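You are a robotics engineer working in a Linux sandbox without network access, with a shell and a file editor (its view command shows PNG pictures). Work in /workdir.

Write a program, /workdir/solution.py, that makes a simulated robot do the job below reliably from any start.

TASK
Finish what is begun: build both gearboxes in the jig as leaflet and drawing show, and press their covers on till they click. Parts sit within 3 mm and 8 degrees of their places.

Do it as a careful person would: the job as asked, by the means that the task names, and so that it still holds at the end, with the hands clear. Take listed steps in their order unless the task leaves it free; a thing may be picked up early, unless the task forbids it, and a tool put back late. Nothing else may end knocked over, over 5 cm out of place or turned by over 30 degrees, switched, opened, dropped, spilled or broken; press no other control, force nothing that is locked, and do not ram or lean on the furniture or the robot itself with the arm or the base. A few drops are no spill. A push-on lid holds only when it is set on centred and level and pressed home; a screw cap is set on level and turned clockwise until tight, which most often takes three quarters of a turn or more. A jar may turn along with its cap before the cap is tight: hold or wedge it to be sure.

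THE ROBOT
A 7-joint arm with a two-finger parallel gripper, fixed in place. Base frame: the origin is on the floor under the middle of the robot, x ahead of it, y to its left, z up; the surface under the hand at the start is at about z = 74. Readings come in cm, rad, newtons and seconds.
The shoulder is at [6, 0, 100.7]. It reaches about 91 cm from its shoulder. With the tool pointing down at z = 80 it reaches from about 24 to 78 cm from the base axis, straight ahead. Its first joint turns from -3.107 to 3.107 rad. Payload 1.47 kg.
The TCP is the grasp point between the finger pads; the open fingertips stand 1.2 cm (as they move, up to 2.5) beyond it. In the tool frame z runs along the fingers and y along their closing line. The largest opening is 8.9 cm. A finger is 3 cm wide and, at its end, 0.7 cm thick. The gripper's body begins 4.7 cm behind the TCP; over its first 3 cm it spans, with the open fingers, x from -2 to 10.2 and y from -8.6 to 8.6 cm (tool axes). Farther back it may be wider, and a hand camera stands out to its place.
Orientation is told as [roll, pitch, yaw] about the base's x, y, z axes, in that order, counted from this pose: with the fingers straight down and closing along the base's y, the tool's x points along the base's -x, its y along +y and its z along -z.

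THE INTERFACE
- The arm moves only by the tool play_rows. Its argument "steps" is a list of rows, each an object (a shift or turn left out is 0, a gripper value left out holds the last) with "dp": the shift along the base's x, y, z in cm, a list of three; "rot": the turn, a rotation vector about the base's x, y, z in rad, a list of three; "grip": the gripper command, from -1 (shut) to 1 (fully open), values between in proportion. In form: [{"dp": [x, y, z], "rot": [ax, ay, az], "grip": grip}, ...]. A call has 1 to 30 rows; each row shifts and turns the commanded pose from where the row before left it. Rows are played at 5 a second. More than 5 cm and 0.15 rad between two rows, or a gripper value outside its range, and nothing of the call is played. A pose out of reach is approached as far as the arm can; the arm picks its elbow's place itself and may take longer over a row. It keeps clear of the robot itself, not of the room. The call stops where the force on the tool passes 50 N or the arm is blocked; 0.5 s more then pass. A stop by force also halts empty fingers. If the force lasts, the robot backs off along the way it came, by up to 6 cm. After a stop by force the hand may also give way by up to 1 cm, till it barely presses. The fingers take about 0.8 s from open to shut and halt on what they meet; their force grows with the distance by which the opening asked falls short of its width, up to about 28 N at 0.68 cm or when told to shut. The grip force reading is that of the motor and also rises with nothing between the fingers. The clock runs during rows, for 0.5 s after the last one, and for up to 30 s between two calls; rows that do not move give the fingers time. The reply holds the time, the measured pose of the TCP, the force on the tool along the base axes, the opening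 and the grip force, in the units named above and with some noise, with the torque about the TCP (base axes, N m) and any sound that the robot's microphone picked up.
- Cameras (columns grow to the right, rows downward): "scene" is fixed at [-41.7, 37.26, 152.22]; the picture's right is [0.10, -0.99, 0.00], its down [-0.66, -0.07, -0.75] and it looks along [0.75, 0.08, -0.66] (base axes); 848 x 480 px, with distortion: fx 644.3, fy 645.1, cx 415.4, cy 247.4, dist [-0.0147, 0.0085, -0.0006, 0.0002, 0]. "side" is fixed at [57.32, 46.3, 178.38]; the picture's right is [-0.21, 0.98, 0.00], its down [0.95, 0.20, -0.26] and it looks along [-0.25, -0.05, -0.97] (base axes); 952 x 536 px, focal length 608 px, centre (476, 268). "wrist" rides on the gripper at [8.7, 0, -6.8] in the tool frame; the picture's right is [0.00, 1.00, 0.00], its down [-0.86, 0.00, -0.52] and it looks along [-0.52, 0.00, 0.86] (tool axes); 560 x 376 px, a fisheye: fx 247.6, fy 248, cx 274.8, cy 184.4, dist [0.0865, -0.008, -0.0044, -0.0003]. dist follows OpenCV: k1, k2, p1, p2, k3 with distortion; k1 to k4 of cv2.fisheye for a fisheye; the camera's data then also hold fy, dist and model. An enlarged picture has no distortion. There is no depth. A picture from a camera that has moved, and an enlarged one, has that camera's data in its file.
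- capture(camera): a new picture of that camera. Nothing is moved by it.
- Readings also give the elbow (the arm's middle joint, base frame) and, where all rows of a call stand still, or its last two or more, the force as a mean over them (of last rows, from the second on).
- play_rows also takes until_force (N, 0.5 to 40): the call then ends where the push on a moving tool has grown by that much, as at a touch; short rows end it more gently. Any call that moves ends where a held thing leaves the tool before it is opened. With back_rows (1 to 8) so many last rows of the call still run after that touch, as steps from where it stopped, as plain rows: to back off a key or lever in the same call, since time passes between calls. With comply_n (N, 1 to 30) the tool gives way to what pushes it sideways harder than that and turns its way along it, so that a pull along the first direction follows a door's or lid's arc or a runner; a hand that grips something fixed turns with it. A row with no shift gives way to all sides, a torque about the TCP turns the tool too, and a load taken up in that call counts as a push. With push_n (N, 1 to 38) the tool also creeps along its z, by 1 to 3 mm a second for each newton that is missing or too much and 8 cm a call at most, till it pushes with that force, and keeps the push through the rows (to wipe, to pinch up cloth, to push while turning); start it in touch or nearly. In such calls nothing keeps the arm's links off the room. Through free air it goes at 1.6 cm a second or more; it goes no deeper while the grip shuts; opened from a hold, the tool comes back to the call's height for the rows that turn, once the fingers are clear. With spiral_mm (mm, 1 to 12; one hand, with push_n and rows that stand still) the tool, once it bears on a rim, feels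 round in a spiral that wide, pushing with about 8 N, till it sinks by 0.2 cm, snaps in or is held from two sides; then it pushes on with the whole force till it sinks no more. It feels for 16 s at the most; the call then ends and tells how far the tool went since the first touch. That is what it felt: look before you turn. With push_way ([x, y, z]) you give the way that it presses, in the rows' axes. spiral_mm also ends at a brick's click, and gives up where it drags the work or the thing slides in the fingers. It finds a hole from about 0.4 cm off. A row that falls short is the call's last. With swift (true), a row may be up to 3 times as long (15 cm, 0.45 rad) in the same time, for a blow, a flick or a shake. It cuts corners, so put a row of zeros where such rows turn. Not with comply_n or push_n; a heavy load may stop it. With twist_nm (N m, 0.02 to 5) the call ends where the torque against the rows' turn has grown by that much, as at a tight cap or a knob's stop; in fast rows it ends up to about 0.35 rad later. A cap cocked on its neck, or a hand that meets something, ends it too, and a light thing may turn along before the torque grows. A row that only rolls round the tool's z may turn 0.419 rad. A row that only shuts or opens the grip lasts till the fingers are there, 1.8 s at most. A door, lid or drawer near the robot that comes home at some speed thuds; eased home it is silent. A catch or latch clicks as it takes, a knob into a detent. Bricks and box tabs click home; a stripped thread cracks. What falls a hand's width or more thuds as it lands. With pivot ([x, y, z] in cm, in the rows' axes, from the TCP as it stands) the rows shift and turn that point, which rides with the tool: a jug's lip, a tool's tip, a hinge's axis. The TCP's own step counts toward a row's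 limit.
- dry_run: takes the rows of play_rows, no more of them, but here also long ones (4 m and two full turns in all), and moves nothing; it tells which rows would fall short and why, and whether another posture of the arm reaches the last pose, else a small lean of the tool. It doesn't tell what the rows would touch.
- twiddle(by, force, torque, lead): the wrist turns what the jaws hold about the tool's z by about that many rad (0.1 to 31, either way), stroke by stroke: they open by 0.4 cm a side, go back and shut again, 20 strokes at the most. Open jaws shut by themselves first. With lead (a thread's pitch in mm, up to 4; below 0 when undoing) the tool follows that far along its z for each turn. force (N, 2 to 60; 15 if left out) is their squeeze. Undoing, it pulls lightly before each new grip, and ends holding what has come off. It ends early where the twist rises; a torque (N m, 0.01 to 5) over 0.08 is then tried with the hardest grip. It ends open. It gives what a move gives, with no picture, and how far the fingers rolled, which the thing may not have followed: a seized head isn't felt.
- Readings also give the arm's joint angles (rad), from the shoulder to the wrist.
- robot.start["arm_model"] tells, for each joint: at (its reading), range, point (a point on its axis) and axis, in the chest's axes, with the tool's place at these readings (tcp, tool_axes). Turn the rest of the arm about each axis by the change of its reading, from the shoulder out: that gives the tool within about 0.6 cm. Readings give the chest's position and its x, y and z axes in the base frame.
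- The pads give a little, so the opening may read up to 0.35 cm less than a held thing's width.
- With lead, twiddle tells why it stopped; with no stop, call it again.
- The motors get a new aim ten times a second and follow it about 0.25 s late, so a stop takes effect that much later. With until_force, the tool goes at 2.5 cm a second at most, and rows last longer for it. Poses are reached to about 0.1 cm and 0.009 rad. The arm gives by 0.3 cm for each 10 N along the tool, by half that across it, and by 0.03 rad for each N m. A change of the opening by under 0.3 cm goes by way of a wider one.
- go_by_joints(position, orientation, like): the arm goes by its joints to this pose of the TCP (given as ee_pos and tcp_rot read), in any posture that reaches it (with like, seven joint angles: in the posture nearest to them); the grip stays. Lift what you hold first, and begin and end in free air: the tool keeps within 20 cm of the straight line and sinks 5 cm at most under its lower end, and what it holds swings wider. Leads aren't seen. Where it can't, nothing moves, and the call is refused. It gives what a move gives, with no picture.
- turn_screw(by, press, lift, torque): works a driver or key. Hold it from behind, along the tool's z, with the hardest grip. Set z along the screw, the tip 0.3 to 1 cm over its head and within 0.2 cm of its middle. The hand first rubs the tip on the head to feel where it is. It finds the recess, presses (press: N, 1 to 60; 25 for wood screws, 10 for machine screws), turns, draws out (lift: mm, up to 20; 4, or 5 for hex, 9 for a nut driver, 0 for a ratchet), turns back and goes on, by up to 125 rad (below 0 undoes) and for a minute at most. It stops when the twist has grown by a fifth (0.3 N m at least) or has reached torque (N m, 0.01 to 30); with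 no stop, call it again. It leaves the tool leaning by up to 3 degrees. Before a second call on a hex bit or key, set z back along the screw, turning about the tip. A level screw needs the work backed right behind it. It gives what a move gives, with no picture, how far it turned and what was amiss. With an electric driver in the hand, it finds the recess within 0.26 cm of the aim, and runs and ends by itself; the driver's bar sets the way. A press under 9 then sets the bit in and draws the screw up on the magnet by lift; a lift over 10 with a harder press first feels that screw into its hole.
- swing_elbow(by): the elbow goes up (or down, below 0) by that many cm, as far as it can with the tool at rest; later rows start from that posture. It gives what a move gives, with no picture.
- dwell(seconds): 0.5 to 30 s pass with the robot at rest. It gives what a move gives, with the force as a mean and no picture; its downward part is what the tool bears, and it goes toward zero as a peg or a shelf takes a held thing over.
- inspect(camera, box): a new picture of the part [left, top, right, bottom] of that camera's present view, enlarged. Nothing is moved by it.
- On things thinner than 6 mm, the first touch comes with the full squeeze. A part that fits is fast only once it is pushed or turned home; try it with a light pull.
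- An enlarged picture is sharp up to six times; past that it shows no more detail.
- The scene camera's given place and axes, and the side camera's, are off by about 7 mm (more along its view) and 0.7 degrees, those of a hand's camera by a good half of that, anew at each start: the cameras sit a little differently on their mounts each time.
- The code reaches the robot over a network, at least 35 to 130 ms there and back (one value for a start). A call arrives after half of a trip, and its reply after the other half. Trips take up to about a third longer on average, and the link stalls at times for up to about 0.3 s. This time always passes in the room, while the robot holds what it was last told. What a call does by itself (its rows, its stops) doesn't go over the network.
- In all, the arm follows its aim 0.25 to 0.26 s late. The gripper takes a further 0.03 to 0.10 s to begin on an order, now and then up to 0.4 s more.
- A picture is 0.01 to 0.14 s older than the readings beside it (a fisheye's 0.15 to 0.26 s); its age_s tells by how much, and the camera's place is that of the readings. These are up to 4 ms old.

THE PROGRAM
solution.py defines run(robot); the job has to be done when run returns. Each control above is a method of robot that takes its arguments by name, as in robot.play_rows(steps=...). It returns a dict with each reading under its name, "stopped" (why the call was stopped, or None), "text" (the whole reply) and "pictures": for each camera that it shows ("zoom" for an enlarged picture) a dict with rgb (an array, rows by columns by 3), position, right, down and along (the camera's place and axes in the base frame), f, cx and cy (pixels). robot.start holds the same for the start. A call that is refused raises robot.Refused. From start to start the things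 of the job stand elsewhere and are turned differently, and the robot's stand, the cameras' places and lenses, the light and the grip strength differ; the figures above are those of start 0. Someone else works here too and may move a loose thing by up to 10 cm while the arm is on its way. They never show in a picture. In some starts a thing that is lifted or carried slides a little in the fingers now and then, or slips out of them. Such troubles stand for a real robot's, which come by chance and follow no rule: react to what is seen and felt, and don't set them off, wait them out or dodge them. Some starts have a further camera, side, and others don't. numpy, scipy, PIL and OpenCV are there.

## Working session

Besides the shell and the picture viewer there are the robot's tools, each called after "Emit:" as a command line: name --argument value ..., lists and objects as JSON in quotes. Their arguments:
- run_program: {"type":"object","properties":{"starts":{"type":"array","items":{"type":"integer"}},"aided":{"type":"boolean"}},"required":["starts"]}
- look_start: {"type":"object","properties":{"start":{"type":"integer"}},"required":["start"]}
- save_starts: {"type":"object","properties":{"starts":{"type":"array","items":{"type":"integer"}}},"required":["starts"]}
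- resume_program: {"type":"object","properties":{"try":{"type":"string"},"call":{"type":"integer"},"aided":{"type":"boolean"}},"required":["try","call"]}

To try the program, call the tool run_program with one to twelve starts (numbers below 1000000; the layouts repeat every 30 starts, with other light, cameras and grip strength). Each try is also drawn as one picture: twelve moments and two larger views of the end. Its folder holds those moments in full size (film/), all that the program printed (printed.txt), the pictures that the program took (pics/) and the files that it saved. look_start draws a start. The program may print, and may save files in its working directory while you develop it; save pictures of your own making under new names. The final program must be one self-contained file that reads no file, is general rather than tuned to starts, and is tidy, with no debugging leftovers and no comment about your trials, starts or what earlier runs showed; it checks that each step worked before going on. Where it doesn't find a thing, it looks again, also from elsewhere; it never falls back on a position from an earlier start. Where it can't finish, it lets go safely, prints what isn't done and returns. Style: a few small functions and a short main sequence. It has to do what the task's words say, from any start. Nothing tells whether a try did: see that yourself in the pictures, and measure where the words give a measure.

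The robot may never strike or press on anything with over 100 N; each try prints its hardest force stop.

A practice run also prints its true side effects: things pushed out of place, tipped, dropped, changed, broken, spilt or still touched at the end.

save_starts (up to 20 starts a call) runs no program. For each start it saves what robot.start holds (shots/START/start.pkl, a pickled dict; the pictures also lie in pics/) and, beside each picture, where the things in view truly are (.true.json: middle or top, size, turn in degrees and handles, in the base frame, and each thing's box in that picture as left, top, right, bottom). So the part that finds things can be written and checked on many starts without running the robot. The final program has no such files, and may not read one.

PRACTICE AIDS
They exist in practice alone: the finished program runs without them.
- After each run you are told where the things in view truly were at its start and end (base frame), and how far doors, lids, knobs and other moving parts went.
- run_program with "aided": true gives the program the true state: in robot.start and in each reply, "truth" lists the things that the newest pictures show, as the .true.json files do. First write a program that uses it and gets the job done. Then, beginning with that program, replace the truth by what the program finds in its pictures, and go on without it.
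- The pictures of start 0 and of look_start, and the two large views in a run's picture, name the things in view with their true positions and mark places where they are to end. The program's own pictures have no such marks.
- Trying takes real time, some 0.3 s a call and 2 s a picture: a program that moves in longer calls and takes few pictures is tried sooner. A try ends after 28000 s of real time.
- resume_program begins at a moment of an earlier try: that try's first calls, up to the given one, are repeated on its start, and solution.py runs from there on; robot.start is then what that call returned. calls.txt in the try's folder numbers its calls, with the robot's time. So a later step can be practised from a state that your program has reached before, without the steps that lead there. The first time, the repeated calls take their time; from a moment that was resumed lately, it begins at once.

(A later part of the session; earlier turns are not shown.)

```bash
cd /workdir && cat src/60_job.py
```

```text
# ---------------------------------------------------------------- the job

def holds(hand, move):
    return max(0.1, 0 if move.rough else move.width - 0.35) < hand.width < move.width + 0.3


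def withdraw(hand, opening):
    """Opens, and draws the fingers straight out."""
    hand.open_to(opening)
    hand.go(hand.aim.backed(1.5), step=0.6)


def put_down(hand):
    """Lowers what the hand holds straight down, till it touches."""
    hand.feel_to(hand.aim.at_height(TABLE_Z + 2.7), 4)


def pick(bench, move, height):
    """Grips the part; gives the tool's pose for letting it go, or None if the fingers didn't close on it."""
    hand, grasp = bench.hand, tool_at(move.pick, move.width)
    hand.opening = move.width + APPROACH_GAP
    if bench.travel(grasp.backed(2.2), height) and hand.go(grasp.backed(2.2)) and hand.settle(grasp, (0.1, 0.06, 0.05)):
        miss = (grasp.inverse() @ hand.pose).p
        hand.open_to(0.0 if move.rough else max(0.0, move.width - SQUEEZE), rows=5)
        if holds(hand, move):
            return tool_at(move.release, move.width) @ Pose.of(x=miss[0])
    withdraw(hand, move.width + APPROACH_GAP)
    return None


def lower(hand, release, height=0):
    """Comes straight down to this height over the release pose; tells whether nothing was in the way."""
    return (hand.settle(release.shifted(0.8 * UP), (0.04, 0.04, 0.06))
            and hand.feel_to(release.shifted(height * UP), 5, step=0.15))


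def lay_motor(hand, release, ahead):
    """Lowers the motor behind its seat, and pushes it up to the walls in front of it."""
    if any(lower(hand, release.shifted(start * ahead)) for start in (-0.16, -0.3)):
        hand.go(release.shifted(0.35 * ahead), step=0.1, until_force=4)


def lay_in(hand, kind, move, release):
    """Brings the held part down to its seat.

    A cover is let go just above it: if it were still held as it comes into line, it would jerk the housing.
    """
    ahead = move.goal.R[:, 0]
    if kind is MOTOR:
        lay_motor(hand, release, ahead)
    elif kind is COVER:
        lower(hand, release.shifted(-0.06 * ahead), 0.45)
    elif hand.settle(release, (0.025, 0.03, 0.05)) and kind.on_axle and move.width == kind.width:
        hand.open_to(move.width + RELEASE_GAP)
        hand.open_to(move.width - 0.2)    # shutting once more centres an axle that has come down on a wall


def carry(bench, part, move, to_seat):
    """Makes the move, and notes where to look for the part next."""
    hand, height = bench.hand, CRUISE_Z + (0 if to_seat else part.kind.shape.radius / 2)
    release = pick(bench, move, height)
    if release is None:
        return
    arrived = (hand.go(hand.aim.shifted(1.2 * UP), step=0.5, until_force=15) and bench.travel(release, height)
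               and hand.go(release.shifted(1.2 * UP)))
    if holds(hand, move) and arrived:
        if to_seat:
            lay_in(hand, part.kind, move, release)
        else:
            lower(hand, release)
        part.pose = move.goal
    elif holds(hand, move):
        put_down(hand)
        part.pose, part.lost = hand.pose, True
    withdraw(hand, move.width + RELEASE_GAP)


def fingertips_on(bench, frame):
    """The tool's pose with its fingertips at the frame, the handier way round."""
    tools = [(frame @ flip).backed(tip_depth(bench.hand.opening)) for flip in (Pose(), FLIP)]
    return min(tools, key=lambda tool: abs(wrist_yaw(tool) - bench.hand.yaw) + 9 * (not in_reach(tool)))


def top_of(bench, kind, n):
    """Where the fingertips, set for it, come to rest over a seated part: on the motor, or else on the walls."""
    x, z, bench.hand.opening = {MOTOR: (0, 0.6, 0.4), RACK: (0.8, 0, 0.4)}.get(kind, (1, 0, 1.55))
    return bench.housings[n] @ Pose.of(kind.seat[0] + x, 0, JIG_TOP + z)


def feels_down(bench, kind, n):
    """Whether the fingertips come down as far as they do over a seated part."""
    hand, tool = bench.hand, fingertips_on(bench, top_of(bench, kind, n))
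    if bench.travel(tool) and hand.feel_to(tool.shifted(0.3 * UP), 5):
        hand.go(tool.shifted(-0.15 * UP), step=0.15)
    height = hand.pose.p[2] - tool.p[2]
    hand.go(tool.shifted(2 * UP))
    return height < 0.09


def rub_in(bench, part, n):
    """Rubs a part that has caught on an edge toward its seat: a rack sideways, all else lengthways."""
    hand, top = bench.hand, top_of(bench, part.kind, n)
    lying = bench.seat(part.kind, n).inverse() @ part.pose
    if part.kind is RACK:
        stroke, ways = (0, 0.5 if lying.R[2, 1] < -0.7 else -0.5), (1, -1)
    elif part.kind is MOTOR:
        stroke, ways = (np.copysign(0.5, lying.p[0] + 0.07), 0), (1, -1)
    else:
        stroke, ways = (np.copysign(0.5, lying.p[0]), 0), (1, -1, 1)
    path = [fingertips_on(bench, top @ Pose.of(*np.multiply(stroke, way), 0.08)) for way in ways]
    if bench.travel(path[0]) and hand.settle(path[0].shifted(0.6 * UP), 0.05):
        hand.go(*path, step=0.1)
    hand.go(hand.aim.shifted(1.5 * UP))


def slide_rack_in(bench, n, beyond):
    """Pushes the rack's end with the side of the shut fingers, to this far beyond its seat or till they meet the jig.

    Tells whether the rack went in.
    """
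    hand, seat = bench.hand, bench.seat(RACK, n)
    hand.opening, out = 0.1, seat.R[:, 0]
    home = fingertips_on(bench, seat @ Pose.of(RACK.shape.corners[:, 0].max() + FINGER_WIDTH / 2, 0.35, -0.2))
    for run_up in (2.1, 3.6):
        start = home.shifted(run_up * out)
        if bench.travel(start) and hand.go(start.shifted(1.2 * UP)) and hand.feel_to(start, 4):
            if hand.go(home.shifted(0.4 * out), step=0.25, until_force=4):
                hand.go(home.shifted(-beyond * out), step=0.1, until_force=4)
            short = (hand.pose.p - home.p) @ out
            hand.go(hand.aim.shifted(0.6 * out))
            if short < 0.35:
                return True
    return False


def press_home(bench, cover, n, heard):
    """Presses on the cover with the fingertips; tells whether it has clicked and lies at its height."""
    hand, seat = bench.hand, bench.seat(COVER, n)
    hand.opening = 0.8
    for x, force in ((-0.5, 12), (-3.5, 20), (3.5, 20), (-0.5, 30)):
        top = fingertips_on(bench, seat @ Pose.of(x, 0, 0.5))
        bench.travel(top, top.p[2] + 1.5)
        hand.go(top.shifted(0.9 * UP))
        hand.feel_to(top.shifted(-1.5 * UP), force, step=0.12)
        gap = hand.pose.p[2] - top.p[2]
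        hand.go(top.shifted(1.5 * UP))
        if abs(gap) < 0.15 and hand.heard_click(heard):
            return True
        if abs(gap) > 0.25:
            break
    cover.pose, cover.lost = seat.shifted(gap * UP), gap < -0.25
    return False


def is_within(part, seat, shifts, turn):
    """Whether the part is within these shifts of its seat and within this turn; a motor's roll is left to the touch."""
    miss = (seat.inverse() @ part.pose).minus(Pose())
    angle = np.arccos(min(1, part.pose.R[:, 0] @ seat.R[:, 0])) if part.kind is MOTOR else np.linalg.norm(miss[3:])
    return not part.lost and (np.abs(miss[:3]) < shifts).all() and angle < turn


def is_over_seat(bench, part, n):
    return is_within(part, bench.seat(part.kind, n), (1.3, 0.5, 0.7), 0.6)


def sits(bench, part, n):
    """Whether the part has been felt and seen in its seat; otherwise it is found where it lies."""
    placed = is_over_seat(bench, part, n)
    down = placed and feels_down(bench, part.kind, n)
    part.askew = placed and not down and part.kind is RACK
    bench.find(part)
    return down and is_within(part, bench.seat(part.kind, n), (0.35, 0.35, 0.5), 0.45)


def bring(bench, part, n, attempt):
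    """Carries the part to its seat, or, if it lies awkwardly or has to come out again, to a better place."""
    move = None if is_over_seat(bench, part, n) else seating_move(bench, part, bench.seat(part.kind, n))
    aside = None if move else staging_move(bench, part, attempt)
    if move or aside:
        carry(bench, part, move or aside, to_seat=bool(move))


def install(bench, part, n):
    """Brings the part to its seat in housing n, and makes sure that it sits there."""
    kind, mends = part.kind, 0
    for attempt in range(ATTEMPTS):
        if sits(bench, part, n):
            return
        if is_over_seat(bench, part, n) and mends < 4:
            mends += 1
            move = squaring_move(bench, part, bench.seat(kind, n)) if kind.round else None
            if move:
                carry(bench, part, move, to_seat=True)
            else:
                rub_in(bench, part, n)
        else:
            mends = 0
            bring(bench, part, n, attempt)
    raise Trouble(f"a {kind.name} couldn't be brought to its seat")


def recheck(bench, n):
    """Brings the rack of housing n in if it stands out, feels over all that is inside, and mends what has come up."""
    rack = bench.part(RACK, n)
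    if rack.lost:
        install(bench, rack, n)
    if bench.seat(RACK, n).inverse()(rack.pose.p)[0] > 0.1:
        slide_rack_in(bench, n, 0)
    for kind in sorted(LEAFLET_ORDER[:-1], key=lambda kind: -kind.seat[0]):
        if not feels_down(bench, kind, n):
            install(bench, bench.part(kind, n), n)
    bench.housings[n], _ = bench.find_housing(bench.housings[n])


def close(bench, cover, n):
    """Lays the cover on housing n and presses it home, each time sliding in the rack, which that may jolt out.

    If the rack doesn't slide in or the cover doesn't click, the cover is taken off, and put on anew.
    """
    rack, heard, checked = bench.part(RACK, n), len(bench.hand.sounds), False
    for attempt in range(ATTEMPTS):
        if is_over_seat(bench, cover, n):
            checked, rack.lost = False, not slide_rack_in(bench, n, POCKET_PLAY)
            if (bench.hand.heard_click(heard) or not rack.lost) and press_home(bench, cover, n, heard):
                if slide_rack_in(bench, n, POCKET_PLAY):
                    return
                raise Trouble("a rack stands out from under its cover, and doesn't slide in")
        if not is_over_seat(bench, cover, n):
            if not checked:
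                recheck(bench, n)
            checked = True
            bench.find(cover)
        bring(bench, cover, n, attempt)
    raise Trouble("a cover didn't click on")


def clear_away(hand):
    """Sets down what the hand may still hold, and lifts the hand clear of the work."""
    hand.take_stock()
    if hand.reading["grip_force"] > 5:
        put_down(hand)
        withdraw(hand, hand.width + RELEASE_GAP)
    hand.go(hand.aim.at_height(max(hand.aim.p[2], TABLE_Z + 18)))


def run(robot):
    hand = Hand(robot)
    hand.opening = 3.0
    steps = [(kind, n) for kind in LEAFLET_ORDER for n in range(len(POCKETS))]
    try:
        bench = Bench(hand)
        while steps:
            kind, n = steps[0]
            (close if kind is COVER else install)(bench, bench.part(kind, n), n)
            steps.pop(0)
        print("Both gearboxes are built, and their covers have clicked on.")
    except (Trouble, robot.Refused) as trouble:
        print(f"Stopped, as {trouble}. Not done:", ", ".join(f"{kind.name} {n + 1}" for kind, n in steps))
    clear_away(hand)
```

```bash
cd /workdir && cat src/10_base.py src/15_models.py
```

```text
"""Builds both slide gearboxes in the jig, in the leaflet's order, and presses their covers on.

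Lengths are in cm, angles in rad. A fixture's frame has x along the gearbox (from the motor to the
rack), y away from the robot and z up. The hand's frame is the base frame while the tool points
down unturned: the camera is on its -x side and the fingers close along its y.
"""
import contextlib
import itertools
from dataclasses import dataclass

import cv2
import numpy as np
from scipy import ndimage
from scipy.optimize import least_squares, linear_sum_assignment, minimize
from scipy.spatial import ConvexHull
from scipy.spatial.transform import Rotation

UP = np.array([0.0, 0.0, 1.0])
SHOULDER = np.array([6.0, 0.0, 100.7])
TABLE_Z = 74.0
FULL_OPENING, FINGER_WIDTH = 8.9, 3.0
CRUISE_Z = 80.5
ATTEMPTS = 16


class Trouble(Exception):
    """A step can't be finished."""


# ---------------------------------------------------------------- poses and pictures

class Pose:
    """A rigid placement: origin p and axes R."""

    def __init__(self, p=(0, 0, 0), R=np.eye(3)):
        self.p, self.R = np.array(p, float), R

    @staticmethod
    def of(x=0.0, y=0.0, z=0.0, roll=0.0, pitch=0.0, yaw=0.0):
        return Pose((x, y, z), Rotation.from_euler("xyz", (roll, pitch, yaw)).as_matrix())

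    def __call__(self, points):
        return np.asarray(points, float) @ self.R.T + self.p

    def __matmul__(self, other):
        return Pose(self(other.p), self.R @ other.R)

    def inverse(self):
        return Pose(-self.p @ self.R, self.R.T)

    def shifted(self, by):
        return Pose(self.p + by, self.R)

    def at_height(self, z):
        return Pose((*self.p[:2], z), self.R)

    def nudged(self, by):
        """Shifted by by[:3] and turned about its origin by by[3:], both in base axes."""
        return Pose(self.p + by[:3], Rotation.from_rotvec(by[3:]).as_matrix() @ self.R)

    def minus(self, other):
        """The nudge that leads from other to this pose."""
        return np.r_[self.p - other.p, Rotation.from_matrix(self.R @ other.R.T).as_rotvec()]

    def backed(self, by):
        """Shifted along its own z."""
        return self.shifted(by * self.R[:, 2])

    @property
    def yaw(self):
        return np.arctan2(self.R[1, 0] - self.R[0, 1], self.R[0, 0] + self.R[1, 1])


class View:
    """A picture with its camera; fix corrects the camera's given place on its mount."""

    def __init__(self, picture, fix=Pose()):
        self.picture, self.rgb = picture, picture["rgb"]
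        axes = np.array([picture[k] for k in ("right", "down", "along")]).T
        self.camera = Pose(picture["position"], Rotation.from_matrix(axes).as_matrix()) @ fix
        self.focal = np.array([picture["f"], picture.get("fy", picture["f"])])
        self.centre = np.array([picture["cx"], picture["cy"]])

    def project(self, points):
        q = (points - self.camera.p) @ self.camera.R
        if self.picture.get("model") != "fisheye":
            return self.centre + self.focal * q[..., :2] / np.maximum(q[..., 2:], 1e-3)
        radius = np.hypot(q[..., :1], q[..., 1:2]) + 1e-9
        angle = np.arctan2(radius, q[..., 2:])
        angle = angle * np.polyval([*self.picture["dist"][::-1], 1], np.minimum(angle, 1.4) ** 2)
        return self.centre + self.focal * q[..., :2] * angle / radius

    def middle(self, z):
        """The point at this height that an enlarged picture shows in its middle."""
        ray = self.camera.R @ np.r_[(np.divide(self.rgb.shape[1::-1], 2) - self.centre) / self.focal, 1]
        return self.camera.p + ray * (z - self.camera.p[2]) / ray[2]

    def sample(self, points):
        """The picture's colours at a grid of points; zero outside the picture."""
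        return cv2.remap(np.float32(self.rgb), np.float32(self.project(points)), None, cv2.INTER_LINEAR)


class Sheet:
    """A grid of points on the x-y plane of a frame, to draw pictures to scale on."""

    def __init__(self, frame, size, step):
        self.frame, self.step = frame, step
        x, y = (np.arange(-round(s / 2 / step), round(s / 2 / step) + 1) * step for s in size)
        self.corner = np.array([x[0], y[0]])
        self.points = frame(np.dstack([*np.meshgrid(x, y), np.zeros((len(y), len(x)))]))

    def pose(self, cell, turn=0.0):
        return self.frame @ Pose.of(*(self.corner + np.array(cell) * self.step), yaw=turn)

    def cells(self, points):
        return ((points - self.frame.p) @ self.frame.R[:, :2] - self.corner) / self.step

    def index(self, points):
        """The rows and columns of the cells under the points."""
        cells = np.clip(self.cells(points).round().astype(int), 0, np.subtract(self.points.shape[1::-1], 1))
        return cells[..., 1], cells[..., 0]


def blueness(rgb):
    return np.log((rgb[..., 2] + 4) / (rgb[..., 0] + 4))


def outlines(mask):
    return cv2.findContours(mask.astype(np.uint8), cv2.RETR_EXTERNAL, cv2.CHAIN_APPROX_NONE)[0]


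def long_box(outline):
    """Middle, length, width and direction of the smallest rectangle round an outline."""
    middle, (length, width), turn = cv2.minAreaRect(outline)
    if length < width:
        length, width, turn = width, length, turn + 90
    return middle, length, width, np.radians(turn)


# ---------------------------------------------------------------- the hand

def tip_depth(opening):
    """How far the fingertips stand below the TCP at this opening."""
    return 5.5 * np.sqrt(1 - (opening / 11 - 0.148) ** 2) - 3.0


def wrapped(angle):
    return (angle + np.pi) % (2 * np.pi) - np.pi


def bearing(pose):
    return np.arctan2(pose.p[1], pose.p[0] - SHOULDER[0])


def wrist_yaw(pose):
    """The pose's yaw, counted within the one full turn that the last joint has there."""
    return bearing(pose) - (bearing(pose) - pose.yaw) % (2 * np.pi)


def in_reach(pose):
    """Whether the arm is long enough for the pose, and the last joint is well off its ends."""
    wrist = pose.backed(24.7).p - SHOULDER
    return (np.linalg.norm(wrist) < 71 and np.hypot(*wrist[:2]) > 22
            and abs(bearing(pose) - wrist_yaw(pose) - np.pi) < 2.6)


def leaning(point, angle):
    """A frame at the point whose z leans toward the robot, so that a hand in it reaches farther."""
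    way = np.cross(point - SHOULDER, UP)
    return Pose(point).nudged(np.r_[0, 0, 0, angle * way / np.linalg.norm(way)])


class Hand:
    """Moves the hand and takes its pictures."""

    def __init__(self, robot):
        self.robot, self.reading = robot, robot.start
        self.opening, self.sounds = FULL_OPENING, []
        self.lens, self.fix = robot.start["pictures"]["wrist"], Pose()
        self.mount = self.pose.inverse() @ View(self.lens).camera
        self.take_stock()

    @property
    def pose(self):
        return Pose.of(*self.reading["ee_pos"], *self.reading["tcp_rot"])

    @property
    def width(self):
        return self.reading["grip_width"]

    def heard_click(self, since):
        """Whether there was a click among the sounds from this one on."""
        return any("snap" in sound or "click" in sound for sound in self.sounds[since:])

    def take_stock(self):
        """Takes the present pose as the one that the next row starts from."""
        joints, self.aim = self.reading["joint angles"], self.pose
        rough = bearing(self.aim) - np.pi - joints[6]
        self.yaw = rough + wrapped(self.aim.yaw - rough)

    def row(self, nudge=np.zeros(6)):
        grip = float(np.clip(2 * self.opening / FULL_OPENING - 1, -1, 1))
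        return {"dp": nudge[:3].tolist(), "rot": nudge[3:].tolist(), "grip": grip}

    def play(self, rows, **options):
        """Plays rows; tells whether all of them ran."""
        for first in range(0, len(rows), 30):
            self.reading = self.robot.play_rows(steps=rows[first:first + 30], **options)
            self.sounds += [line for line in self.reading["text"].splitlines() if line.startswith("heard")]
            if self.reading["stopped"] or "out of reach" in self.reading["text"]:
                self.take_stock()
                return False
        return True

    def rows_to(self, goal, step):
        """Rows along the straight line to goal, turning the way that the last joint allows."""
        start, first_yaw, last_yaw = self.aim, self.yaw, wrist_yaw(goal)
        leans = [Rotation.from_matrix(p.R @ Pose.of(yaw=-p.yaw).R).as_rotvec() for p in (start, goal)]
        turn = abs(last_yaw - first_yaw) + np.linalg.norm(leans[1] - leans[0])
        count = int(max(np.linalg.norm(goal.p - start.p) / step, turn / 0.14) - 1e-3) + 1
        rows = []
        for t in np.arange(1, count + 1) / count:
            self.yaw = first_yaw + t * (last_yaw - first_yaw)
            upright = Pose.of(*(start.p + t * (goal.p - start.p)), yaw=self.yaw)
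            pose = upright.nudged(np.r_[0, 0, 0, leans[0] + t * (leans[1] - leans[0])])
            rows.append(self.row(pose.minus(self.aim)))
            self.aim = pose
        return rows

    def go(self, *poses, step=4.5, **options):
        """Goes through the poses with a short rest at each; tells whether nothing stopped it."""
        rows = []
        for pose in poses:
            rows += self.rows_to(pose, step) + [self.row()]
        return self.play(rows, **options)

    def feel_to(self, goal, force, step=0.4):
        """Goes slowly to goal, stopping at a touch; tells whether it got that far down."""
        return self.go(goal, step=step, until_force=force) or (self.pose.p - goal.p) @ goal.R[:, 2] < 0.12

    def settle(self, goal, tolerance, force=5):
        """Feels its way to just above goal, and comes down on it till it is met within the tolerance (hand axes)."""
        if not self.feel_to(goal.backed(0.3), force):
            return False
        for count in range(30):
            self.aim = self.aim.nudged(self.pose.minus(self.aim) / (count + 2))
            if not self.play(self.rows_to(goal.backed(0.2), 1) + self.rows_to(goal, 1) + [self.row()] * 2):
                return False
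            miss = (self.pose.p - goal.p) @ goal.R
            if (np.abs(miss) < np.multiply(tolerance, 1 + count / 20)).all() or miss[2] > 0.25:
                break
        return miss[2] < 0.25

    def open_to(self, opening, rows=3):
        self.opening = opening
        self.play([self.row()] * rows)

    def unwind(self):
        """Brings the elbow back over the line from shoulder to hand."""
        pose = self.aim
        joints = [bearing(pose), 0, 0, 2, 0, 1, bearing(pose) - wrist_yaw(pose) - np.pi]
        angles = Rotation.from_matrix(pose.R).as_euler("xyz").tolist()
        with contextlib.suppress(self.robot.Refused):
            self.reading = self.robot.go_by_joints(position=pose.p.tolist(), orientation=angles, like=joints)
        self.take_stock()

    def look(self):
        self.reading = self.robot.dwell(seconds=1)
        return View(self.robot.capture(camera="wrist")["pictures"]["wrist"], self.fix)

    def zoom(self, points, rest=True):
        """An enlarged picture of the part of the hand camera's view that holds these points."""
        if rest:
            self.reading = self.robot.dwell(seconds=1)
        lens = View(self.lens)
        lens.camera = self.pose @ self.mount @ self.fix
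        pixels = np.clip(lens.project(points), 0, lens.rgb.shape[1::-1])
        low, high = pixels.min(0), pixels.max(0)
        half = max(45, (high - low).max() / 2 + 4)
        box = np.r_[(low + high) / 2 - half, (low + high) / 2 + half]
        box = np.clip(box, 0, lens.rgb.shape[1::-1] * 2).astype(int).tolist()
        return View(self.robot.inspect(camera="wrist", box=box)["pictures"]["zoom"], self.fix)


# ---------------------------------------------------------------- the things

def box(x, y, z):
    """The corners of a box, from its spans."""
    return np.array(list(itertools.product(x, y, z)), float)


def drum(diameter, span, axis=1, flats=9.0):
    """The corners of a cylinder round the x or y axis, perhaps cut flat above and below."""
    angles = np.linspace(0, 2 * np.pi, 16, endpoint=False)
    ring = diameter / 2 * np.c_[np.cos(angles), np.sin(angles)]
    ring[:, 1] = np.clip(ring[:, 1], -flats / 2, flats / 2)
    return np.vstack([np.insert(ring, axis, end, axis=1) for end in span])


def axle(*hub):
    return [("steel", drum(0.18, (-1.1, hub[0]))), ("steel", drum(0.18, (hub[1], 1.1)))]


def filled(corners, step):
    """Points all through a convex piece."""
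    spans = [np.linspace(low, high, int((high - low) / step) + 2) for low, high in zip(corners.min(0), corners.max(0))]
    grid, faces = box(*spans), ConvexHull(corners).equations
    return np.vstack([corners, grid[(grid @ faces[:, :3].T + faces[:, 3]).max(1) < 1e-6]])


class Shape:
    """Convex pieces, each given by its colour and corners; the first is the most telling."""

    def __init__(self, *pieces):
        self.colours, self.pieces = zip(*pieces)
        self.corners = np.vstack(self.pieces)
        self.splits = np.cumsum([len(piece) for piece in self.pieces])[:-1]
        self.middles = np.array([piece.mean(0) for piece in self.pieces])
        self.radius = np.linalg.norm(self.corners, axis=1).max()
        self.cloud = np.vstack([filled(piece, 0.06) for piece in self.pieces])


@dataclass(eq=False)
class Kind:
    """A sort of part. Its frame is that of its seat, which is given in the housing's frame."""
    name: str
    shape: Shape
    seat: tuple
    tips: tuple = (0, 0, -0.55)    # where the fingertips hold it on the way to its seat
    width: float = 2.2             # how wide it is there
    rolls: tuple = range(-60, 61, 20)    # how it may come to lie, in degrees about its x
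    pitches: tuple = (0,)                # and about its y
    on_axle: bool = True

    @property
    def round(self):
        return self.on_axle and len(self.pitches) == 1


@dataclass(eq=False)
class Part:
    kind: Kind
    pose: Pose
    lost: bool = False     # it may be anywhere; its pose is where it was last known to be
    askew: bool = False    # it is about where its pose says, but may lie anyhow


MOTOR = Kind("motor", Shape(
    ("blue", drum(2, (-1.5, -1), 0, 1.54)), ("blue", drum(0.9, (-1.68, -1.5), 0)),
    ("grey", drum(2, (-1, 1), 0, 1.54)), ("white", drum(0.55, (1.18, 1.62), 0))),
    (-3.88, 0, 1.85), (-0.3, 0, -0.25), 1.94, (0, 60, 90, -60), (0, -90), False)
CROWN = Kind("crown wheel", Shape(
    ("green", drum(1.4, (0.34, 0.6))), ("green", drum(0.5, (-0.6, 0.34))), *axle(-0.6, 0.6)),
    (-1.73, 0, 1.8), (0, 0.03, -0.55))
PAWL = Kind("stop pawl", Shape(
    ("white", box((-1.25, 1.15), (-0.5, -0.22), (-0.55, -0.25))), ("white", drum(0.52, (-0.5, 0.15))),
    ("white", drum(0.4, (0.15, 0.58))), *axle(-0.5, 0.58)), (0.23, 0, 1.8),
    rolls=range(-50, 51, 25), pitches=(0, 30, 90, 120, 160, 200, 240, 270, 330))
STEP = Kind("step wheel", Shape(
    ("white", drum(1.3, (-0.1, 0.12))), ("white", drum(0.52, (0.12, 0.52))), *axle(-0.1, 0.52)), (-0.76, 0, 1.8))
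CAM = Kind("cam wheel", Shape(
    ("yellow", drum(1.42, (0.2, 0.48))), ("yellow", drum(0.5, (-0.08, 0.2))), *axle(-0.08, 0.48)),
    (1.25, 0, 1.8), (0, 0.03, -0.55))
RACK = Kind("rack", Shape(
    ("slate", box((-2.3, 1.9), (-0.075, 0.595), (-0.3, 0.15))), ("white", box((1.9, 2.3), (-0.05, 0.57), (-0.3, 0.15))),
    ("slate", box((1.15, 1.85), (-0.6, -0.075), (-0.3, 0.3)))),
    (4.35, 0, 1.4), (-0.6, 0.26, -0.17), 0.67, (0, 90, 180, 270), (0,), False)
COVER = Kind("cover", Shape(
    ("dark", box((-5.7, 2.08), (-1.3, 1.3), (-0.5, 0.5))), ("dark", box((2.08, 5.7), (-1, 1), (-0.5, 0.5)))),
    (0, 0, 2.5), (-0.5, 0, -0.15), 2.6, (0, 90), (0,), False)
LEAFLET_ORDER = (MOTOR, CROWN, PAWL, STEP, CAM, RACK, COVER)

HOUSING = Shape(*[("housing", box(*spans)) for spans in (
    ((-5.58, 2.08), (-1.3, 1.3), (1.97, 2)), ((2.08, 5.7), (-1, 1), (1.07, 1.1)),
    ((-5.7, -5.58), (-1.3, -1.05), (1.97, 2)), ((-5.7, -5.58), (1.05, 1.3), (1.97, 2)),
    ((2.08, 5.7), (0.78, 1), (1.1, 2)), ((2.08, 4.6), (-1, -0.78), (1.1, 2)))])
NOTCH = 0.31
SLOT_X, SLOT_WIDTH = 6.12, 1.56    # the gap in the jig's end wall that the rack lies in
JIG_TOP = 2.0
POCKETS = (Pose.of(0, 2.2), Pose.of(0, -2.2))
POCKET_PLAY = 0.5                  # how far a housing can slide along its pocket
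JIG = Shape(*[("black", box((-5.8, 5.8), y, (1.9, JIG_TOP))) for y in ((0.85, 3.55), (-3.55, -0.85))],
            *[("table", box((-5.8, 5.8), y, (1.9, JIG_TOP))) for y in ((3.55, 4.3), (-0.85, 0.85), (-4.3, -3.55))],
            *[("table", box(x, (-4.3, 4.3), (1.9, JIG_TOP))) for x in ((5.8, 6.5), (-6.5, -5.8))],
            *[("dark", box(x, (-1.15, 1.15), (0, 0.3))) for x in ((6.5, 8.7), (-8.7, -6.5))])

TRAY_SIZE = (18.8, 11.0)
TRAY_TOP = 0.6
TRAY_SCREWS = box((-8.8, 8.8), (-4.9, 4.9), (0.7,))
FORKS = [Pose(spot) for spot in box((-6.6, -2.2, 2.2, 6.6), (-2.4, 2.6), (1.6,))]
TRAY = Shape(("tray", box((-9.4, 9.4), (-5.5, 5.5), (0, TRAY_TOP))),
             *[("tray", fork(box((-0.38, 0.38), y, (-1, 0.25))))
               for fork in FORKS for y in ((0.72, 0.9), (-0.9, -0.72))])

# Ranges of yellowness, greenness and brightness (logarithms, with the table's colour as the gauge).
COLOURS = {"table": ((0.13, 0.5), (-0.16, 0.04), (-2.0, 0.9)), "housing": ((-9, 0.22), (-9, 9), (-9, 9)),
           "white": ((-0.3, 0.13), (-0.1, 0.12), (-0.7, 9)), "steel": ((-0.35, 0.15), (-0.1, 0.15), (-1.1, 9)),
           "grey": ((-0.35, 0.14), (-0.1, 0.2), (-1.5, 9)), "dark": ((-0.35, 0.14), (-9, 9), (-9, 9)),
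           "slate": ((-0.35, 0.12), (0.01, 0.22), (-1.6, 9)),
           "green": ((0.45, 9), (0.06, 9), (-1.6, 9)), "yellow": ((0.6, 9), (-0.3, 0.03), (-0.95, 9)),
           "blue": ((-9, -0.95), (-9, 9), (-9, 9)), "tray": ((-9, -0.35), (-9, 9), (-9, 9)),
           "black": ((-0.5, 0.3), (-9, 9), (-9, -1.1))}
COLOUR_BLUR = np.array([0.05, 0.04, 0.25], np.float32)
TABLE_TINT = np.array([1.1, 1.03, 0.92], np.float32)
TONE_AXES = np.array([[0.5, -1, 1 / 3], [1, 1, 1 / 3], [-1.5, 0, 1 / 3]], np.float32)
```

```bash
cd /workdir && cat src/30_fit.py src/40_bench.py
```

```text
# ---------------------------------------------------------------- matching shapes to pictures

FLAT, FREE = [0, 1, 5], [0, 1, 2, 3, 4, 5]
FLIP = Pose.of(yaw=np.pi)


class Sight:
    """A view drawn on a sheet, read as how well each cell matches a colour: -1 to 1, or 0 if it can't tell."""

    def __init__(self, view, sheet, table_colour):
        self.eye, self.sheet, self.maps = view.camera.p, sheet, {}
        rgb = view.sample(sheet.points)
        self.tones = np.log(rgb / table_colour * TABLE_TINT + 0.03) @ TONE_AXES
        rays = (sheet.points - self.eye) @ view.camera.R
        above_fingers = rays[..., 1] < 0.07 * rays[..., 2]
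        self.seen = above_fingers & ndimage.binary_erosion(rgb.any(2))
        self.free = self.seen.copy()

    def __getitem__(self, colour):
        if colour not in self.maps:
            low, high = np.array(COLOURS[colour], np.float32).T
            margin = (np.minimum(self.tones - low, high - self.tones) / COLOUR_BLUR).min(2)
            self.maps[colour] = np.clip(margin, -np.float32(self.seen), np.float32(self.free))
        return self.maps[colour]

    def draw(self, shape, pose, border=0):
        """A window on the sheet and, in it, the number (from 1) of the piece that each cell shows."""
        rays = pose(shape.corners) - self.eye
        cells = self.sheet.cells(self.eye + rays * (self.sheet.frame.p[2] - self.eye[2]) / rays[:, 2:])
        size = np.array(self.seen.shape[::-1])
        low = np.clip(cells.min(0) - border, 0, size - 1).astype(int)
        high = np.clip(cells.max(0) + border + 2, low + 1, size).astype(int)
        labels = np.zeros((high - low)[::-1], np.uint8)
        pieces = np.split(((cells - low) * 16).astype(np.int32), shape.splits)
        for piece in np.argsort(-np.linalg.norm(pose(shape.middles) - self.eye, axis=1)):
            cv2.fillConvexPoly(labels, cv2.convexHull(pieces[piece]), int(piece) + 1, cv2.LINE_8, 4)
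        return np.s_[low[1]:high[1], low[0]:high[0]], labels

    def account_for(self, shape, pose):
        """Keeps the cells that show this thing from speaking for another."""
        window, labels = self.draw(shape, pose, 4)
        for piece, colour in enumerate(shape.colours, 1):
            shown = ndimage.binary_dilation(labels == piece, iterations=3) & (self[colour][window] > -0.9)
            self.free[window][shown] = False
        self.maps = {}

    def match(self, shape, pose):
        """The summed match of the cells that the shape covers at this pose."""
        window, labels = self.draw(shape, pose)
        scale = (self.eye[2] - pose.p[2]) / (self.eye[2] - self.sheet.frame.p[2])
        return scale ** 2 * sum(self[colour][window][labels == piece].sum()
                                for piece, colour in enumerate(shape.colours, 1))

    def scan(self, shape, turn, alone=False):
        """The best match of the shape with this turn anywhere on the sheet, and its pose there.

        If the shape is to lie alone, all that is round it and isn't known counts against it.
        """
        pose = self.sheet.frame @ turn
        (rows, columns), labels = self.draw(shape, pose, 8)
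        colours = np.array(["", *shape.colours])[labels]
        layers = [(self[colour], colours == colour) for colour in set(shape.colours)]
        if alone:
            layers.append((np.minimum(self["table"], 0) * self.free, rim_of(labels)))
        answer = sum(cv2.filter2D(values, -1, np.float32(mask), borderType=cv2.BORDER_CONSTANT)
                     for values, mask in layers)
        _, best, _, cell = cv2.minMaxLoc(answer)
        middle = [(span.start + span.stop) // 2 for span in (columns, rows)]
        return best, pose.shifted(self.sheet.pose(cell).p - self.sheet.pose(middle).p)


def rim_of(labels):
    return ndimage.binary_dilation(labels, iterations=7) & ~ndimage.binary_dilation(labels, iterations=3)


def match(sights, shape, pose):
    return sum(sight.match(shape, pose) for sight in sights)


def likeness(sights, shape, pose):
    """About 1 if the colours are right all over the shape and stop at its outline."""
    sums = np.zeros(4)
    for sight in sights:
        window, labels = sight.draw(shape, pose, 8)
        rim = rim_of(labels)
        sums += (sight.match(shape, pose), sight.seen[window][labels > 0].sum(),
                 sight[shape.colours[0]][window][rim].sum(), sight.seen[window][rim].sum())
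    return min(sums[0] / (sums[1] + 100), 0.3 - sums[2] / (sums[3] + 100))


def fit(sights, shape, pose, freedoms, reach, trials):
    """The match and the pose nearby at which the shape matches the sights best."""
    scale = np.eye(6)[freedoms] * np.r_[1, 1, 1, [1 / shape.radius] * 3]

    def misfit(x):
        trial = pose.nudged(x @ scale)
        return -match(sights, shape, trial) if -0.5 < trial.p[2] - TABLE_Z < 4.5 else 1e9

    simplex = np.vstack([np.zeros(len(scale)), reach * np.eye(len(scale))])
    result = minimize(misfit, simplex[0], method="Nelder-Mead",
                      options=dict(initial_simplex=simplex, maxfev=trials, xatol=0.004, fatol=np.inf))
    return -result.fun, pose.nudged(result.x @ scale)


def best_fit(sights, shape, guesses, freedoms):
    """Fits ever fewer of the guesses ever more finely."""
    fits = [(match(sights, shape, pose), pose) for pose in guesses]
    for keep, reach, trials in ((len(freedoms) ** 2, 0.3, 15), (3, -0.2, 30), (1, 0.1, 40), (1, -0.05, 40)):
        fits = sorted(fits, key=lambda pair: -pair[0])[:keep]
        fits = [fit(sights, shape, pose, freedoms, reach, trials * len(freedoms)) for _, pose in fits]
    return fits[0][1]


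def turns(rolls=(0,), pitches=(0,), step=20):
    """All the ways to lie with these rolls and pitches (in degrees)."""
    return [Pose.of(roll=roll, yaw=yaw) @ Pose.of(pitch=pitch)
            for roll, pitch, yaw in np.radians(box(rolls, pitches, range(0, 360, step)))]


def spot(sights, shape, ways, height):
    """Where, in views from afar, the shape most likely is; None if nothing is like it."""
    best, pose = max((sight.scan(shape, way.shifted((height - sight.sheet.frame.p[2]) * UP), alone=True)
                      for sight in sights for way in ways), key=lambda pair: pair[0])
    return best_fit(sights, shape, [pose, pose @ FLIP], FLAT) if best > 10 else None


def account_for(sights, shape, pose):
    for sight in sights:
        sight.account_for(shape, pose)


def shift_to_edges(views, strips, edges, shifts):
    """Of the shifts along the strips, the one that lays these edges on the sharpest steps in the pictures."""
    contrast = 0
    for view, strip in itertools.product(views, strips):
        shade = view.sample(strip.points).mean(2)
        slope = np.abs(ndimage.gaussian_filter(np.log(shade + 8), (6, 2), order=(0, 1)))
        slope = (np.sqrt(slope) * (ndimage.minimum_filter(shade, 25) > 0)).mean(0)
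        places = strip.corner[0] + strip.step * np.arange(len(slope))
        contrast += np.interp(np.add.outer(shifts, np.ravel(edges)), places, slope).sum(1)
    return shifts[contrast.argmax()]


def by_edges(views, housing):
    """The housing's pose, shifted to where the pictures show the edges of its walls and notches."""
    across = Sheet(housing @ Pose.of(-0.3, 0, JIG_TOP, yaw=np.pi / 2), (3.2, 4.4), 0.01)
    y = shift_to_edges(views, [across], np.outer((1, -1), (0.8, 1.15, 1.3)), np.arange(-0.12, 0.12, 0.005))
    walls = [Sheet(housing @ Pose.of(0, y + side, JIG_TOP), (5, 0.24), 0.01) for side in (-0.97, 0.97)]
    notches = np.add.outer([kind.seat[0] for kind in LEAFLET_ORDER if kind.on_axle], (-NOTCH / 2, NOTCH / 2))
    return housing @ Pose.of(shift_to_edges(views, walls, notches, np.arange(-0.15, 0.33, 0.005)), y)


# ---------------------------------------------------------------- what is where on the bench

BOARD_SLOPE = 1 / np.tan(np.radians(19))
CORRIDOR_Y = -5.0
CAMERA = np.array([-8.7, 0, 6.8])
SWEEPS = ((range(-9, 60, 21), -7), (range(-19, 70, 17), 0), (range(-14, 70, 19), -13))


def hand_points(opening, shut):
    """Points of the hand's underside, with all that the fingers sweep in shutting; the origin is at the tips."""
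    pad = opening / 2
    side = np.vstack([box(np.linspace(-1.6, 1.6, 13), np.linspace(shut / 2, pad + 0.8, 8), (0, 0.3, 0.8, 1.5, 3)),
                      box((-0.9, 0, 0.9), (pad + 1.1, pad + 1.4), (0.85, 2.5, 4)), box((-0.6, 0.6), (pad + 4.2,), (7,)),
                      box((-3, 0, 3), (0, 5.1), (7.2, 10, 14)), box((-10.7, -7, 5.7), (0, 1.4), (8, 12.6)),
                      box((-6, 0, 6), (0, 6), (18, 24, 30))])
    return np.vstack([side, side * (1, -1, 1)])


def tilt(kind, pose):
    """How far the part is from lying as it does in its seat."""
    return abs(np.arcsin(pose.R[2, 1])) if kind.round else np.arccos(np.clip(pose.R[2, 2], -1, 1))


def tidied(kind, pose):
    """Of the poses in which the part looks the same, the most upright."""
    if kind.round:
        return Pose.of(*pose.p, roll=np.arcsin(pose.R[2, 1]), yaw=np.arctan2(-pose.R[0, 1], pose.R[1, 1]))
    return pose @ Pose.of(roll=np.pi) if kind in (MOTOR, COVER) and pose.R[2, 2] < 0 else pose


def resting_poses(kind, pose):
    """The ways in which the part can rest on the table or the tray, where the pose is and pointing as it does."""
    ways = [Pose.of(roll=roll, yaw=np.arctan2(pose.R[1, 0], pose.R[0, 0])) for roll in np.radians(kind.rolls)]
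    return [way.shifted(np.r_[pose.p[:2], floor - way(kind.shape.corners)[:, 2].min()])
            for way in ways for floor in (TABLE_Z, TABLE_Z + TRAY_TOP)]


class Bench:
    """Knows where things lie and how high they stand, and brings the hand there."""

    def __init__(self, hand):
        self.hand, self.tray = hand, calibrate(hand)
        self.plan = Sheet(self.tray @ Pose.of(20, -2), (130, 60), 0.1)
        self.forks = [self.tray @ fork for fork in FORKS]
        self.jig, self.parts = None, []
        views = []
        for xs, y in SWEEPS:
            views += self.sweep(xs, y)
            self.map_table(views)
            sights = self.read_from_afar(views)
            self.jig = spot(sights, JIG, [Pose.of(yaw=yaw) for yaw in np.radians(range(-90, 90, 15))], TABLE_Z)
            if self.jig:
                break
        else:
            raise Trouble("the jig wasn't found")
        self.housings, self.slots = map(list, zip(*[self.find_housing(self.jig @ pocket) for pocket in POCKETS]))
        self.list_parts(sights)

    def list_parts(self, sights):
        """Notes roughly where the parts lie: the wheels and pawls in the forks, the rest on the table."""
        wheels = [kind for kind in 2 * LEAFLET_ORDER if kind.on_axle]
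        ways = [[max((fork, fork @ FLIP), key=lambda pose: match(sights, kind.shape, pose)) for fork in self.forks]
                for kind in wheels]
        scores = [[likeness(sights, kind.shape, pose) for pose in poses] for kind, poses in zip(wheels, ways)]
        self.parts = [Part(wheels[n], ways[n][fork]) for n, fork in zip(*linear_sum_assignment(scores, maximize=True))]
        for shape, pose in self.others(None) + [(HOUSING, housing) for housing in self.housings]:
            account_for(sights, shape, pose)
        for kind in (COVER, COVER, MOTOR, MOTOR, RACK, RACK):
            pose = spot(sights, kind.shape, turns(), TABLE_Z - kind.shape.corners[:, 2].min())
            if pose:
                account_for(sights, kind.shape, pose)
            self.parts.append(Part(kind, pose or self.jig, lost=pose is None))

    def part(self, kind, n):
        return [part for part in self.parts if part.kind is kind][n]

    def seat(self, kind, n):
        """Where such a part belongs in housing n; the rack's knob also has to pass the jig's slot."""
        aside = self.housings[n].inverse()(self.slots[n])[1] * (kind is RACK)
        return self.housings[n] @ Pose(kind.seat) @ Pose.of(y=min(aside, 0.6 * aside))

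    def others(self, part):
        """The shapes and poses of the jig and of the other parts whose places are known."""
        things = [(other.kind.shape, other.pose) for other in self.parts if other is not part and not other.lost]
        return things + [(JIG, self.jig)]

    # -- room and ways

    def map_table(self, views):
        """Notes the table's colour and outline, and the boards that lean at its back."""
        strip = Sheet(self.tray @ Pose.of(0, -11), (20, 8), 0.2)
        colours = np.vstack([view.sample(strip.points).reshape(-1, 3) for view in views])
        self.table_colour = np.median(colours[colours.any(1)], 0)
        wood = paper = False
        for view in views:
            sight = Sight(view, self.plan, self.table_colour)
            wood, paper = wood | (sight["table"] > 0), paper | (sight["white"] > 0)
        wood = ndimage.binary_opening(wood, np.ones((5, 60)))
        table = cv2.fillConvexPoly(np.zeros(wood.shape, np.uint8), cv2.convexHull(max(outlines(wood), key=len)), 1)
        paper = ndimage.binary_opening(paper, iterations=2) & (self.tray.inverse()(self.plan.points)[..., 1] > 0)
        labels, _ = ndimage.label(paper)
        paper &= np.bincount(labels.ravel())[labels] * self.plan.step ** 2 > 15
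        depth = np.cumsum(ndimage.binary_opening(np.maximum.accumulate(paper), np.ones((1, 25))), 0)
        self.ground = np.float32(TABLE_Z + depth * self.plan.step * BOARD_SLOPE)
        self.on_table = (table > 0) & ~ndimage.binary_dilation(depth, iterations=2)

    def relief(self, part):
        """The height of the highest other thing over each cell of the plan."""
        heights = self.ground.copy()
        points = np.vstack([pose(shape.cloud) for shape, pose in [(TRAY, self.tray), *self.others(part)]])
        np.maximum.at(heights, self.plan.index(points), points[:, 2])
        return heights

    def headroom(self, points, heights):
        return (points[:, 2] - heights[self.plan.index(points)]).min()

    def travel(self, goal, height=CRUISE_Z):
        """Goes over everything to above goal; it turns, and passes the boards, only well in front of them."""
        hand = self.hand
        ends = [pose.at_height(max(height, pose.p[2])) for pose in (hand.aim, goal)]
        depths = [self.tray.inverse()(pose.p)[1] for pose in ends]
        if abs(wrist_yaw(goal) - hand.yaw) > 0.3 or max(depths) > 3.5 and np.linalg.norm(ends[0].p - ends[1].p) > 10:
            ends[1:1] = [pose.shifted(min(0, CORRIDOR_Y - y) * self.tray.R[:, 1]) for pose, y in zip(ends, depths)]
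        return hand.go(*ends)

    def travel_empty(self, goal):
        """The same for an empty hand, whose arm is first put in a good posture."""
        hand = self.hand
        if abs(hand.reading["joint angles"][2]) > 0.7:
            self.travel(self.tray @ Pose.of(np.clip(self.tray.inverse()(hand.aim.p)[0], 0, 35), -10, 16))
            hand.unwind()
        return self.travel(goal)

    def viewpoints(self, target, height, angles):
        """Hand poses that show the target at these angles (ahead, aside) from under the camera."""
        body = hand_points(self.hand.opening + 1, 0) - 3 * UP
        eyes = [height * np.r_[-np.tan(np.radians(pair)), 1] for pair in angles]
        for lean, rise, turn in itertools.product((0, 0.2, 0.4, 0.6), (1, 1.3), sorted(range(-6, 6), key=abs)):
            frame = leaning(target, lean) @ Pose.of(yaw=self.hand.yaw + turn * np.pi / 6)
            poses = [frame @ Pose(rise * eye - CAMERA) for eye in eyes]
            if all(in_reach(pose) and self.headroom(pose(body), self.ground) > 2.5 for pose in poses):
                return poses
        return []

    # -- looking

    def sweep(self, xs, y):
        """Pictures of the table from high up, two at each of these places along it."""
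        views = []
        for x in xs:
            poses = [leaning(self.tray((x, y, 0)), lean) @ Pose.of(z=20, yaw=self.tray.yaw) for lean in (0, 0.15, 0.3)]
            for pose in [pose for pose in poses if in_reach(pose)][:1]:
                self.travel_empty(pose)
                views.append(self.hand.zoom(pose(box((-14, 10), (-22, 2), (-20,)))))
                views.append(self.hand.zoom(pose(box((-14, 10), (-2, 22), (-20,))), rest=False))
        return views

    def read(self, view, sheet, things=()):
        """The view as a sight in which the boards, the floor and these things are accounted for."""
        sight = Sight(view, sheet, self.table_colour)
        rays = sheet.points - sight.eye
        sight.free &= self.on_table[self.plan.index(sight.eye + rays * (TABLE_Z - sight.eye[2]) / rays[..., 2:])]
        for shape, pose in things:
            sight.account_for(shape, pose)
        return sight

    def read_from_afar(self, views, things=()):
        return [self.read(view, Sheet(Pose(view.middle(TABLE_Z + 1), self.tray.R), (34, 34), 0.1), things)
                for view in views]

    def close_up(self, target, sheet, height):
        """Three enlarged pictures of the sheet, from round the target."""
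        views = []
        for pose in self.viewpoints(target, height, ((3, 0), (24, 21), (24, -21))):
            if views:
                self.hand.go(pose)
            else:
                self.travel_empty(pose)
            views.append(self.hand.zoom(sheet.points[::20, ::20].reshape(-1, 3)))
        return views

    def fit_housing(self, views, guesses):
        """The housing's pose, if the views show it clearly."""
        sheet = Sheet(guesses[0].shifted(JIG_TOP * UP), (14, 5), 0.03)
        sights = [self.read(view, sheet, [(part.kind.shape, part.pose) for part in self.parts
                                          if part.kind is RACK and not part.lost]) for view in views]
        pose = best_fit(sights, HOUSING, guesses, FLAT)
        return by_edges(views, pose) if likeness(sights, HOUSING, pose) > 0.3 else None

    def find_housing(self, pocket):
        """The pose of the housing in this pocket, and the middle of the jig's slot at its end."""
        sheet = Sheet(pocket.shifted(JIG_TOP * UP), (14, 5), 0.03)
        for height in (15, 18):
            views = self.close_up(sheet.frame.p, sheet, height)
            pose = self.fit_housing(views, [pocket, pocket @ FLIP])
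            if pose:
                across = Sheet(pose @ Pose.of(SLOT_X, 0, JIG_TOP, yaw=np.pi / 2), (3, 0.4), 0.01)
                y = shift_to_edges(views, [across], (-SLOT_WIDTH / 2, SLOT_WIDTH / 2), np.arange(-0.25, 0.25, 0.005))
                return pose, pose((SLOT_X, y, 0))
        raise Trouble("a housing wasn't found in the jig")

    def measure(self, sights, part, guess, least):
        """The part's pose in close sights: near the guess if it lies there, or else any; None if it isn't seen."""
        kind, shape = part.kind, part.kind.shape
        if not (part.lost or part.askew):
            pose = best_fit(sights, shape, [best_fit(sights, shape, [guess, guess @ FLIP], FLAT)], FREE)
            pose = tidied(kind, pose)
            as_guessed = tilt(kind, pose) < 0.3 and abs(pose.p[2] - guess.p[2]) < 0.45
            if as_guessed and likeness(sights, shape, pose) > 1.4 * least:
                return pose
        guesses = [sights[0].scan(shape, way)[1] for way in turns(kind.rolls, kind.pitches)]
        guesses = [pose.at_height(TABLE_Z + z) for pose in guesses for z in np.arange(0.5, 3.6, 0.5)]
        pose = tidied(kind, best_fit(sights, shape, guesses, FREE))
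        floor = TABLE_Z + 1.1 * (np.abs(self.jig.inverse()(pose.p)[:2]) < (6, 4)).all()
        return pose if likeness(sights, shape, pose) > least and pose.p[2] > floor + 0.05 else None

    def at_rest(self, sights, kind, pose):
        """The pose made exact, if the part lies in a fork or rests on the table or the tray."""
        if kind.on_axle:
            for fork in (fork @ flip for fork in self.forks for flip in (Pose(), FLIP)):
                miss = (fork.inverse() @ pose).minus(Pose())
                if (np.abs(miss) < (0.15, 0.7, 0.17, 0.15, 0.1, 0.1)).all():
                    return fork @ Pose.of(y=miss[1])
            return pose
        guesses, share = resting_poses(kind, pose), 0.93
        if kind is MOTOR:    # its sides mirror what is near, so its height tells its roll better than its outline does
            guesses, share = [guess for guess in guesses if -0.14 < pose.p[2] - guess.p[2] < 0.09], 0.75
        rest = best_fit(sights, kind.shape, guesses, FLAT) if guesses else pose
        return rest if match(sights, kind.shape, rest) > share * match(sights, kind.shape, pose) else pose

    def examine(self, part, guess):
        """Looks closely where the part is guessed to be, and at a housing under it; tells whether it is there."""
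        kind, reach = part.kind, part.kind.shape.radius + 1.7
        under = [n for n, housing in enumerate(self.housings)
                 if (np.abs(housing.inverse()(guess.p)[:2]) < (7, 2.2)).all()]
        sheet = Sheet(Pose(guess.p, self.tray.R), (2 * reach, 2 * reach), 0.03)
        target, shown = guess.p, sheet
        for housing in (self.housings[n] for n in under):
            target = housing(np.clip(housing.inverse()(guess.p), -2.5, 2.5))
            shown = Sheet(housing.shifted(JIG_TOP * UP), (14, 7), 0.03)
        views = self.close_up(target, shown, 11 + 0.8 * reach)
        sights = [self.read(view, sheet, self.others(part)) for view in views]
        pose = self.measure(sights, part, guess, 0.3 if not under else 0.2 if part.lost else 0.15) if views else None
        if pose is None:
            return False
        part.pose, part.lost = pose if under else self.at_rest(sights, kind, pose), False
        if kind is not COVER:
            for n in under:
                self.housings[n] = self.fit_housing(views, [self.housings[n]]) or self.housings[n]
        return True

    def find(self, part):
        """Finds the part: where it was last, else near there, else anywhere on the table."""
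        if not part.lost and self.examine(part, part.pose):
            return
        part.lost, kind = True, part.kind
        x, y, _ = self.tray.inverse()(part.pose.p)
        for xs, y in (([x + 2], min(y, 0)), *SWEEPS):
            sights = self.read_from_afar(self.sweep(xs, y), [(TRAY, self.tray), *self.others(part)])
            for _ in range(3 if sights else 0):
                guess = spot(sights, kind.shape, turns(kind.rolls[::2], kind.pitches[::4], 30), TABLE_Z + 1)
                if guess is None:
                    break
                if self.examine(part, guess):
                    return
                account_for(sights, kind.shape, guess)
        raise Trouble(f"a {kind.name} wasn't found")
```

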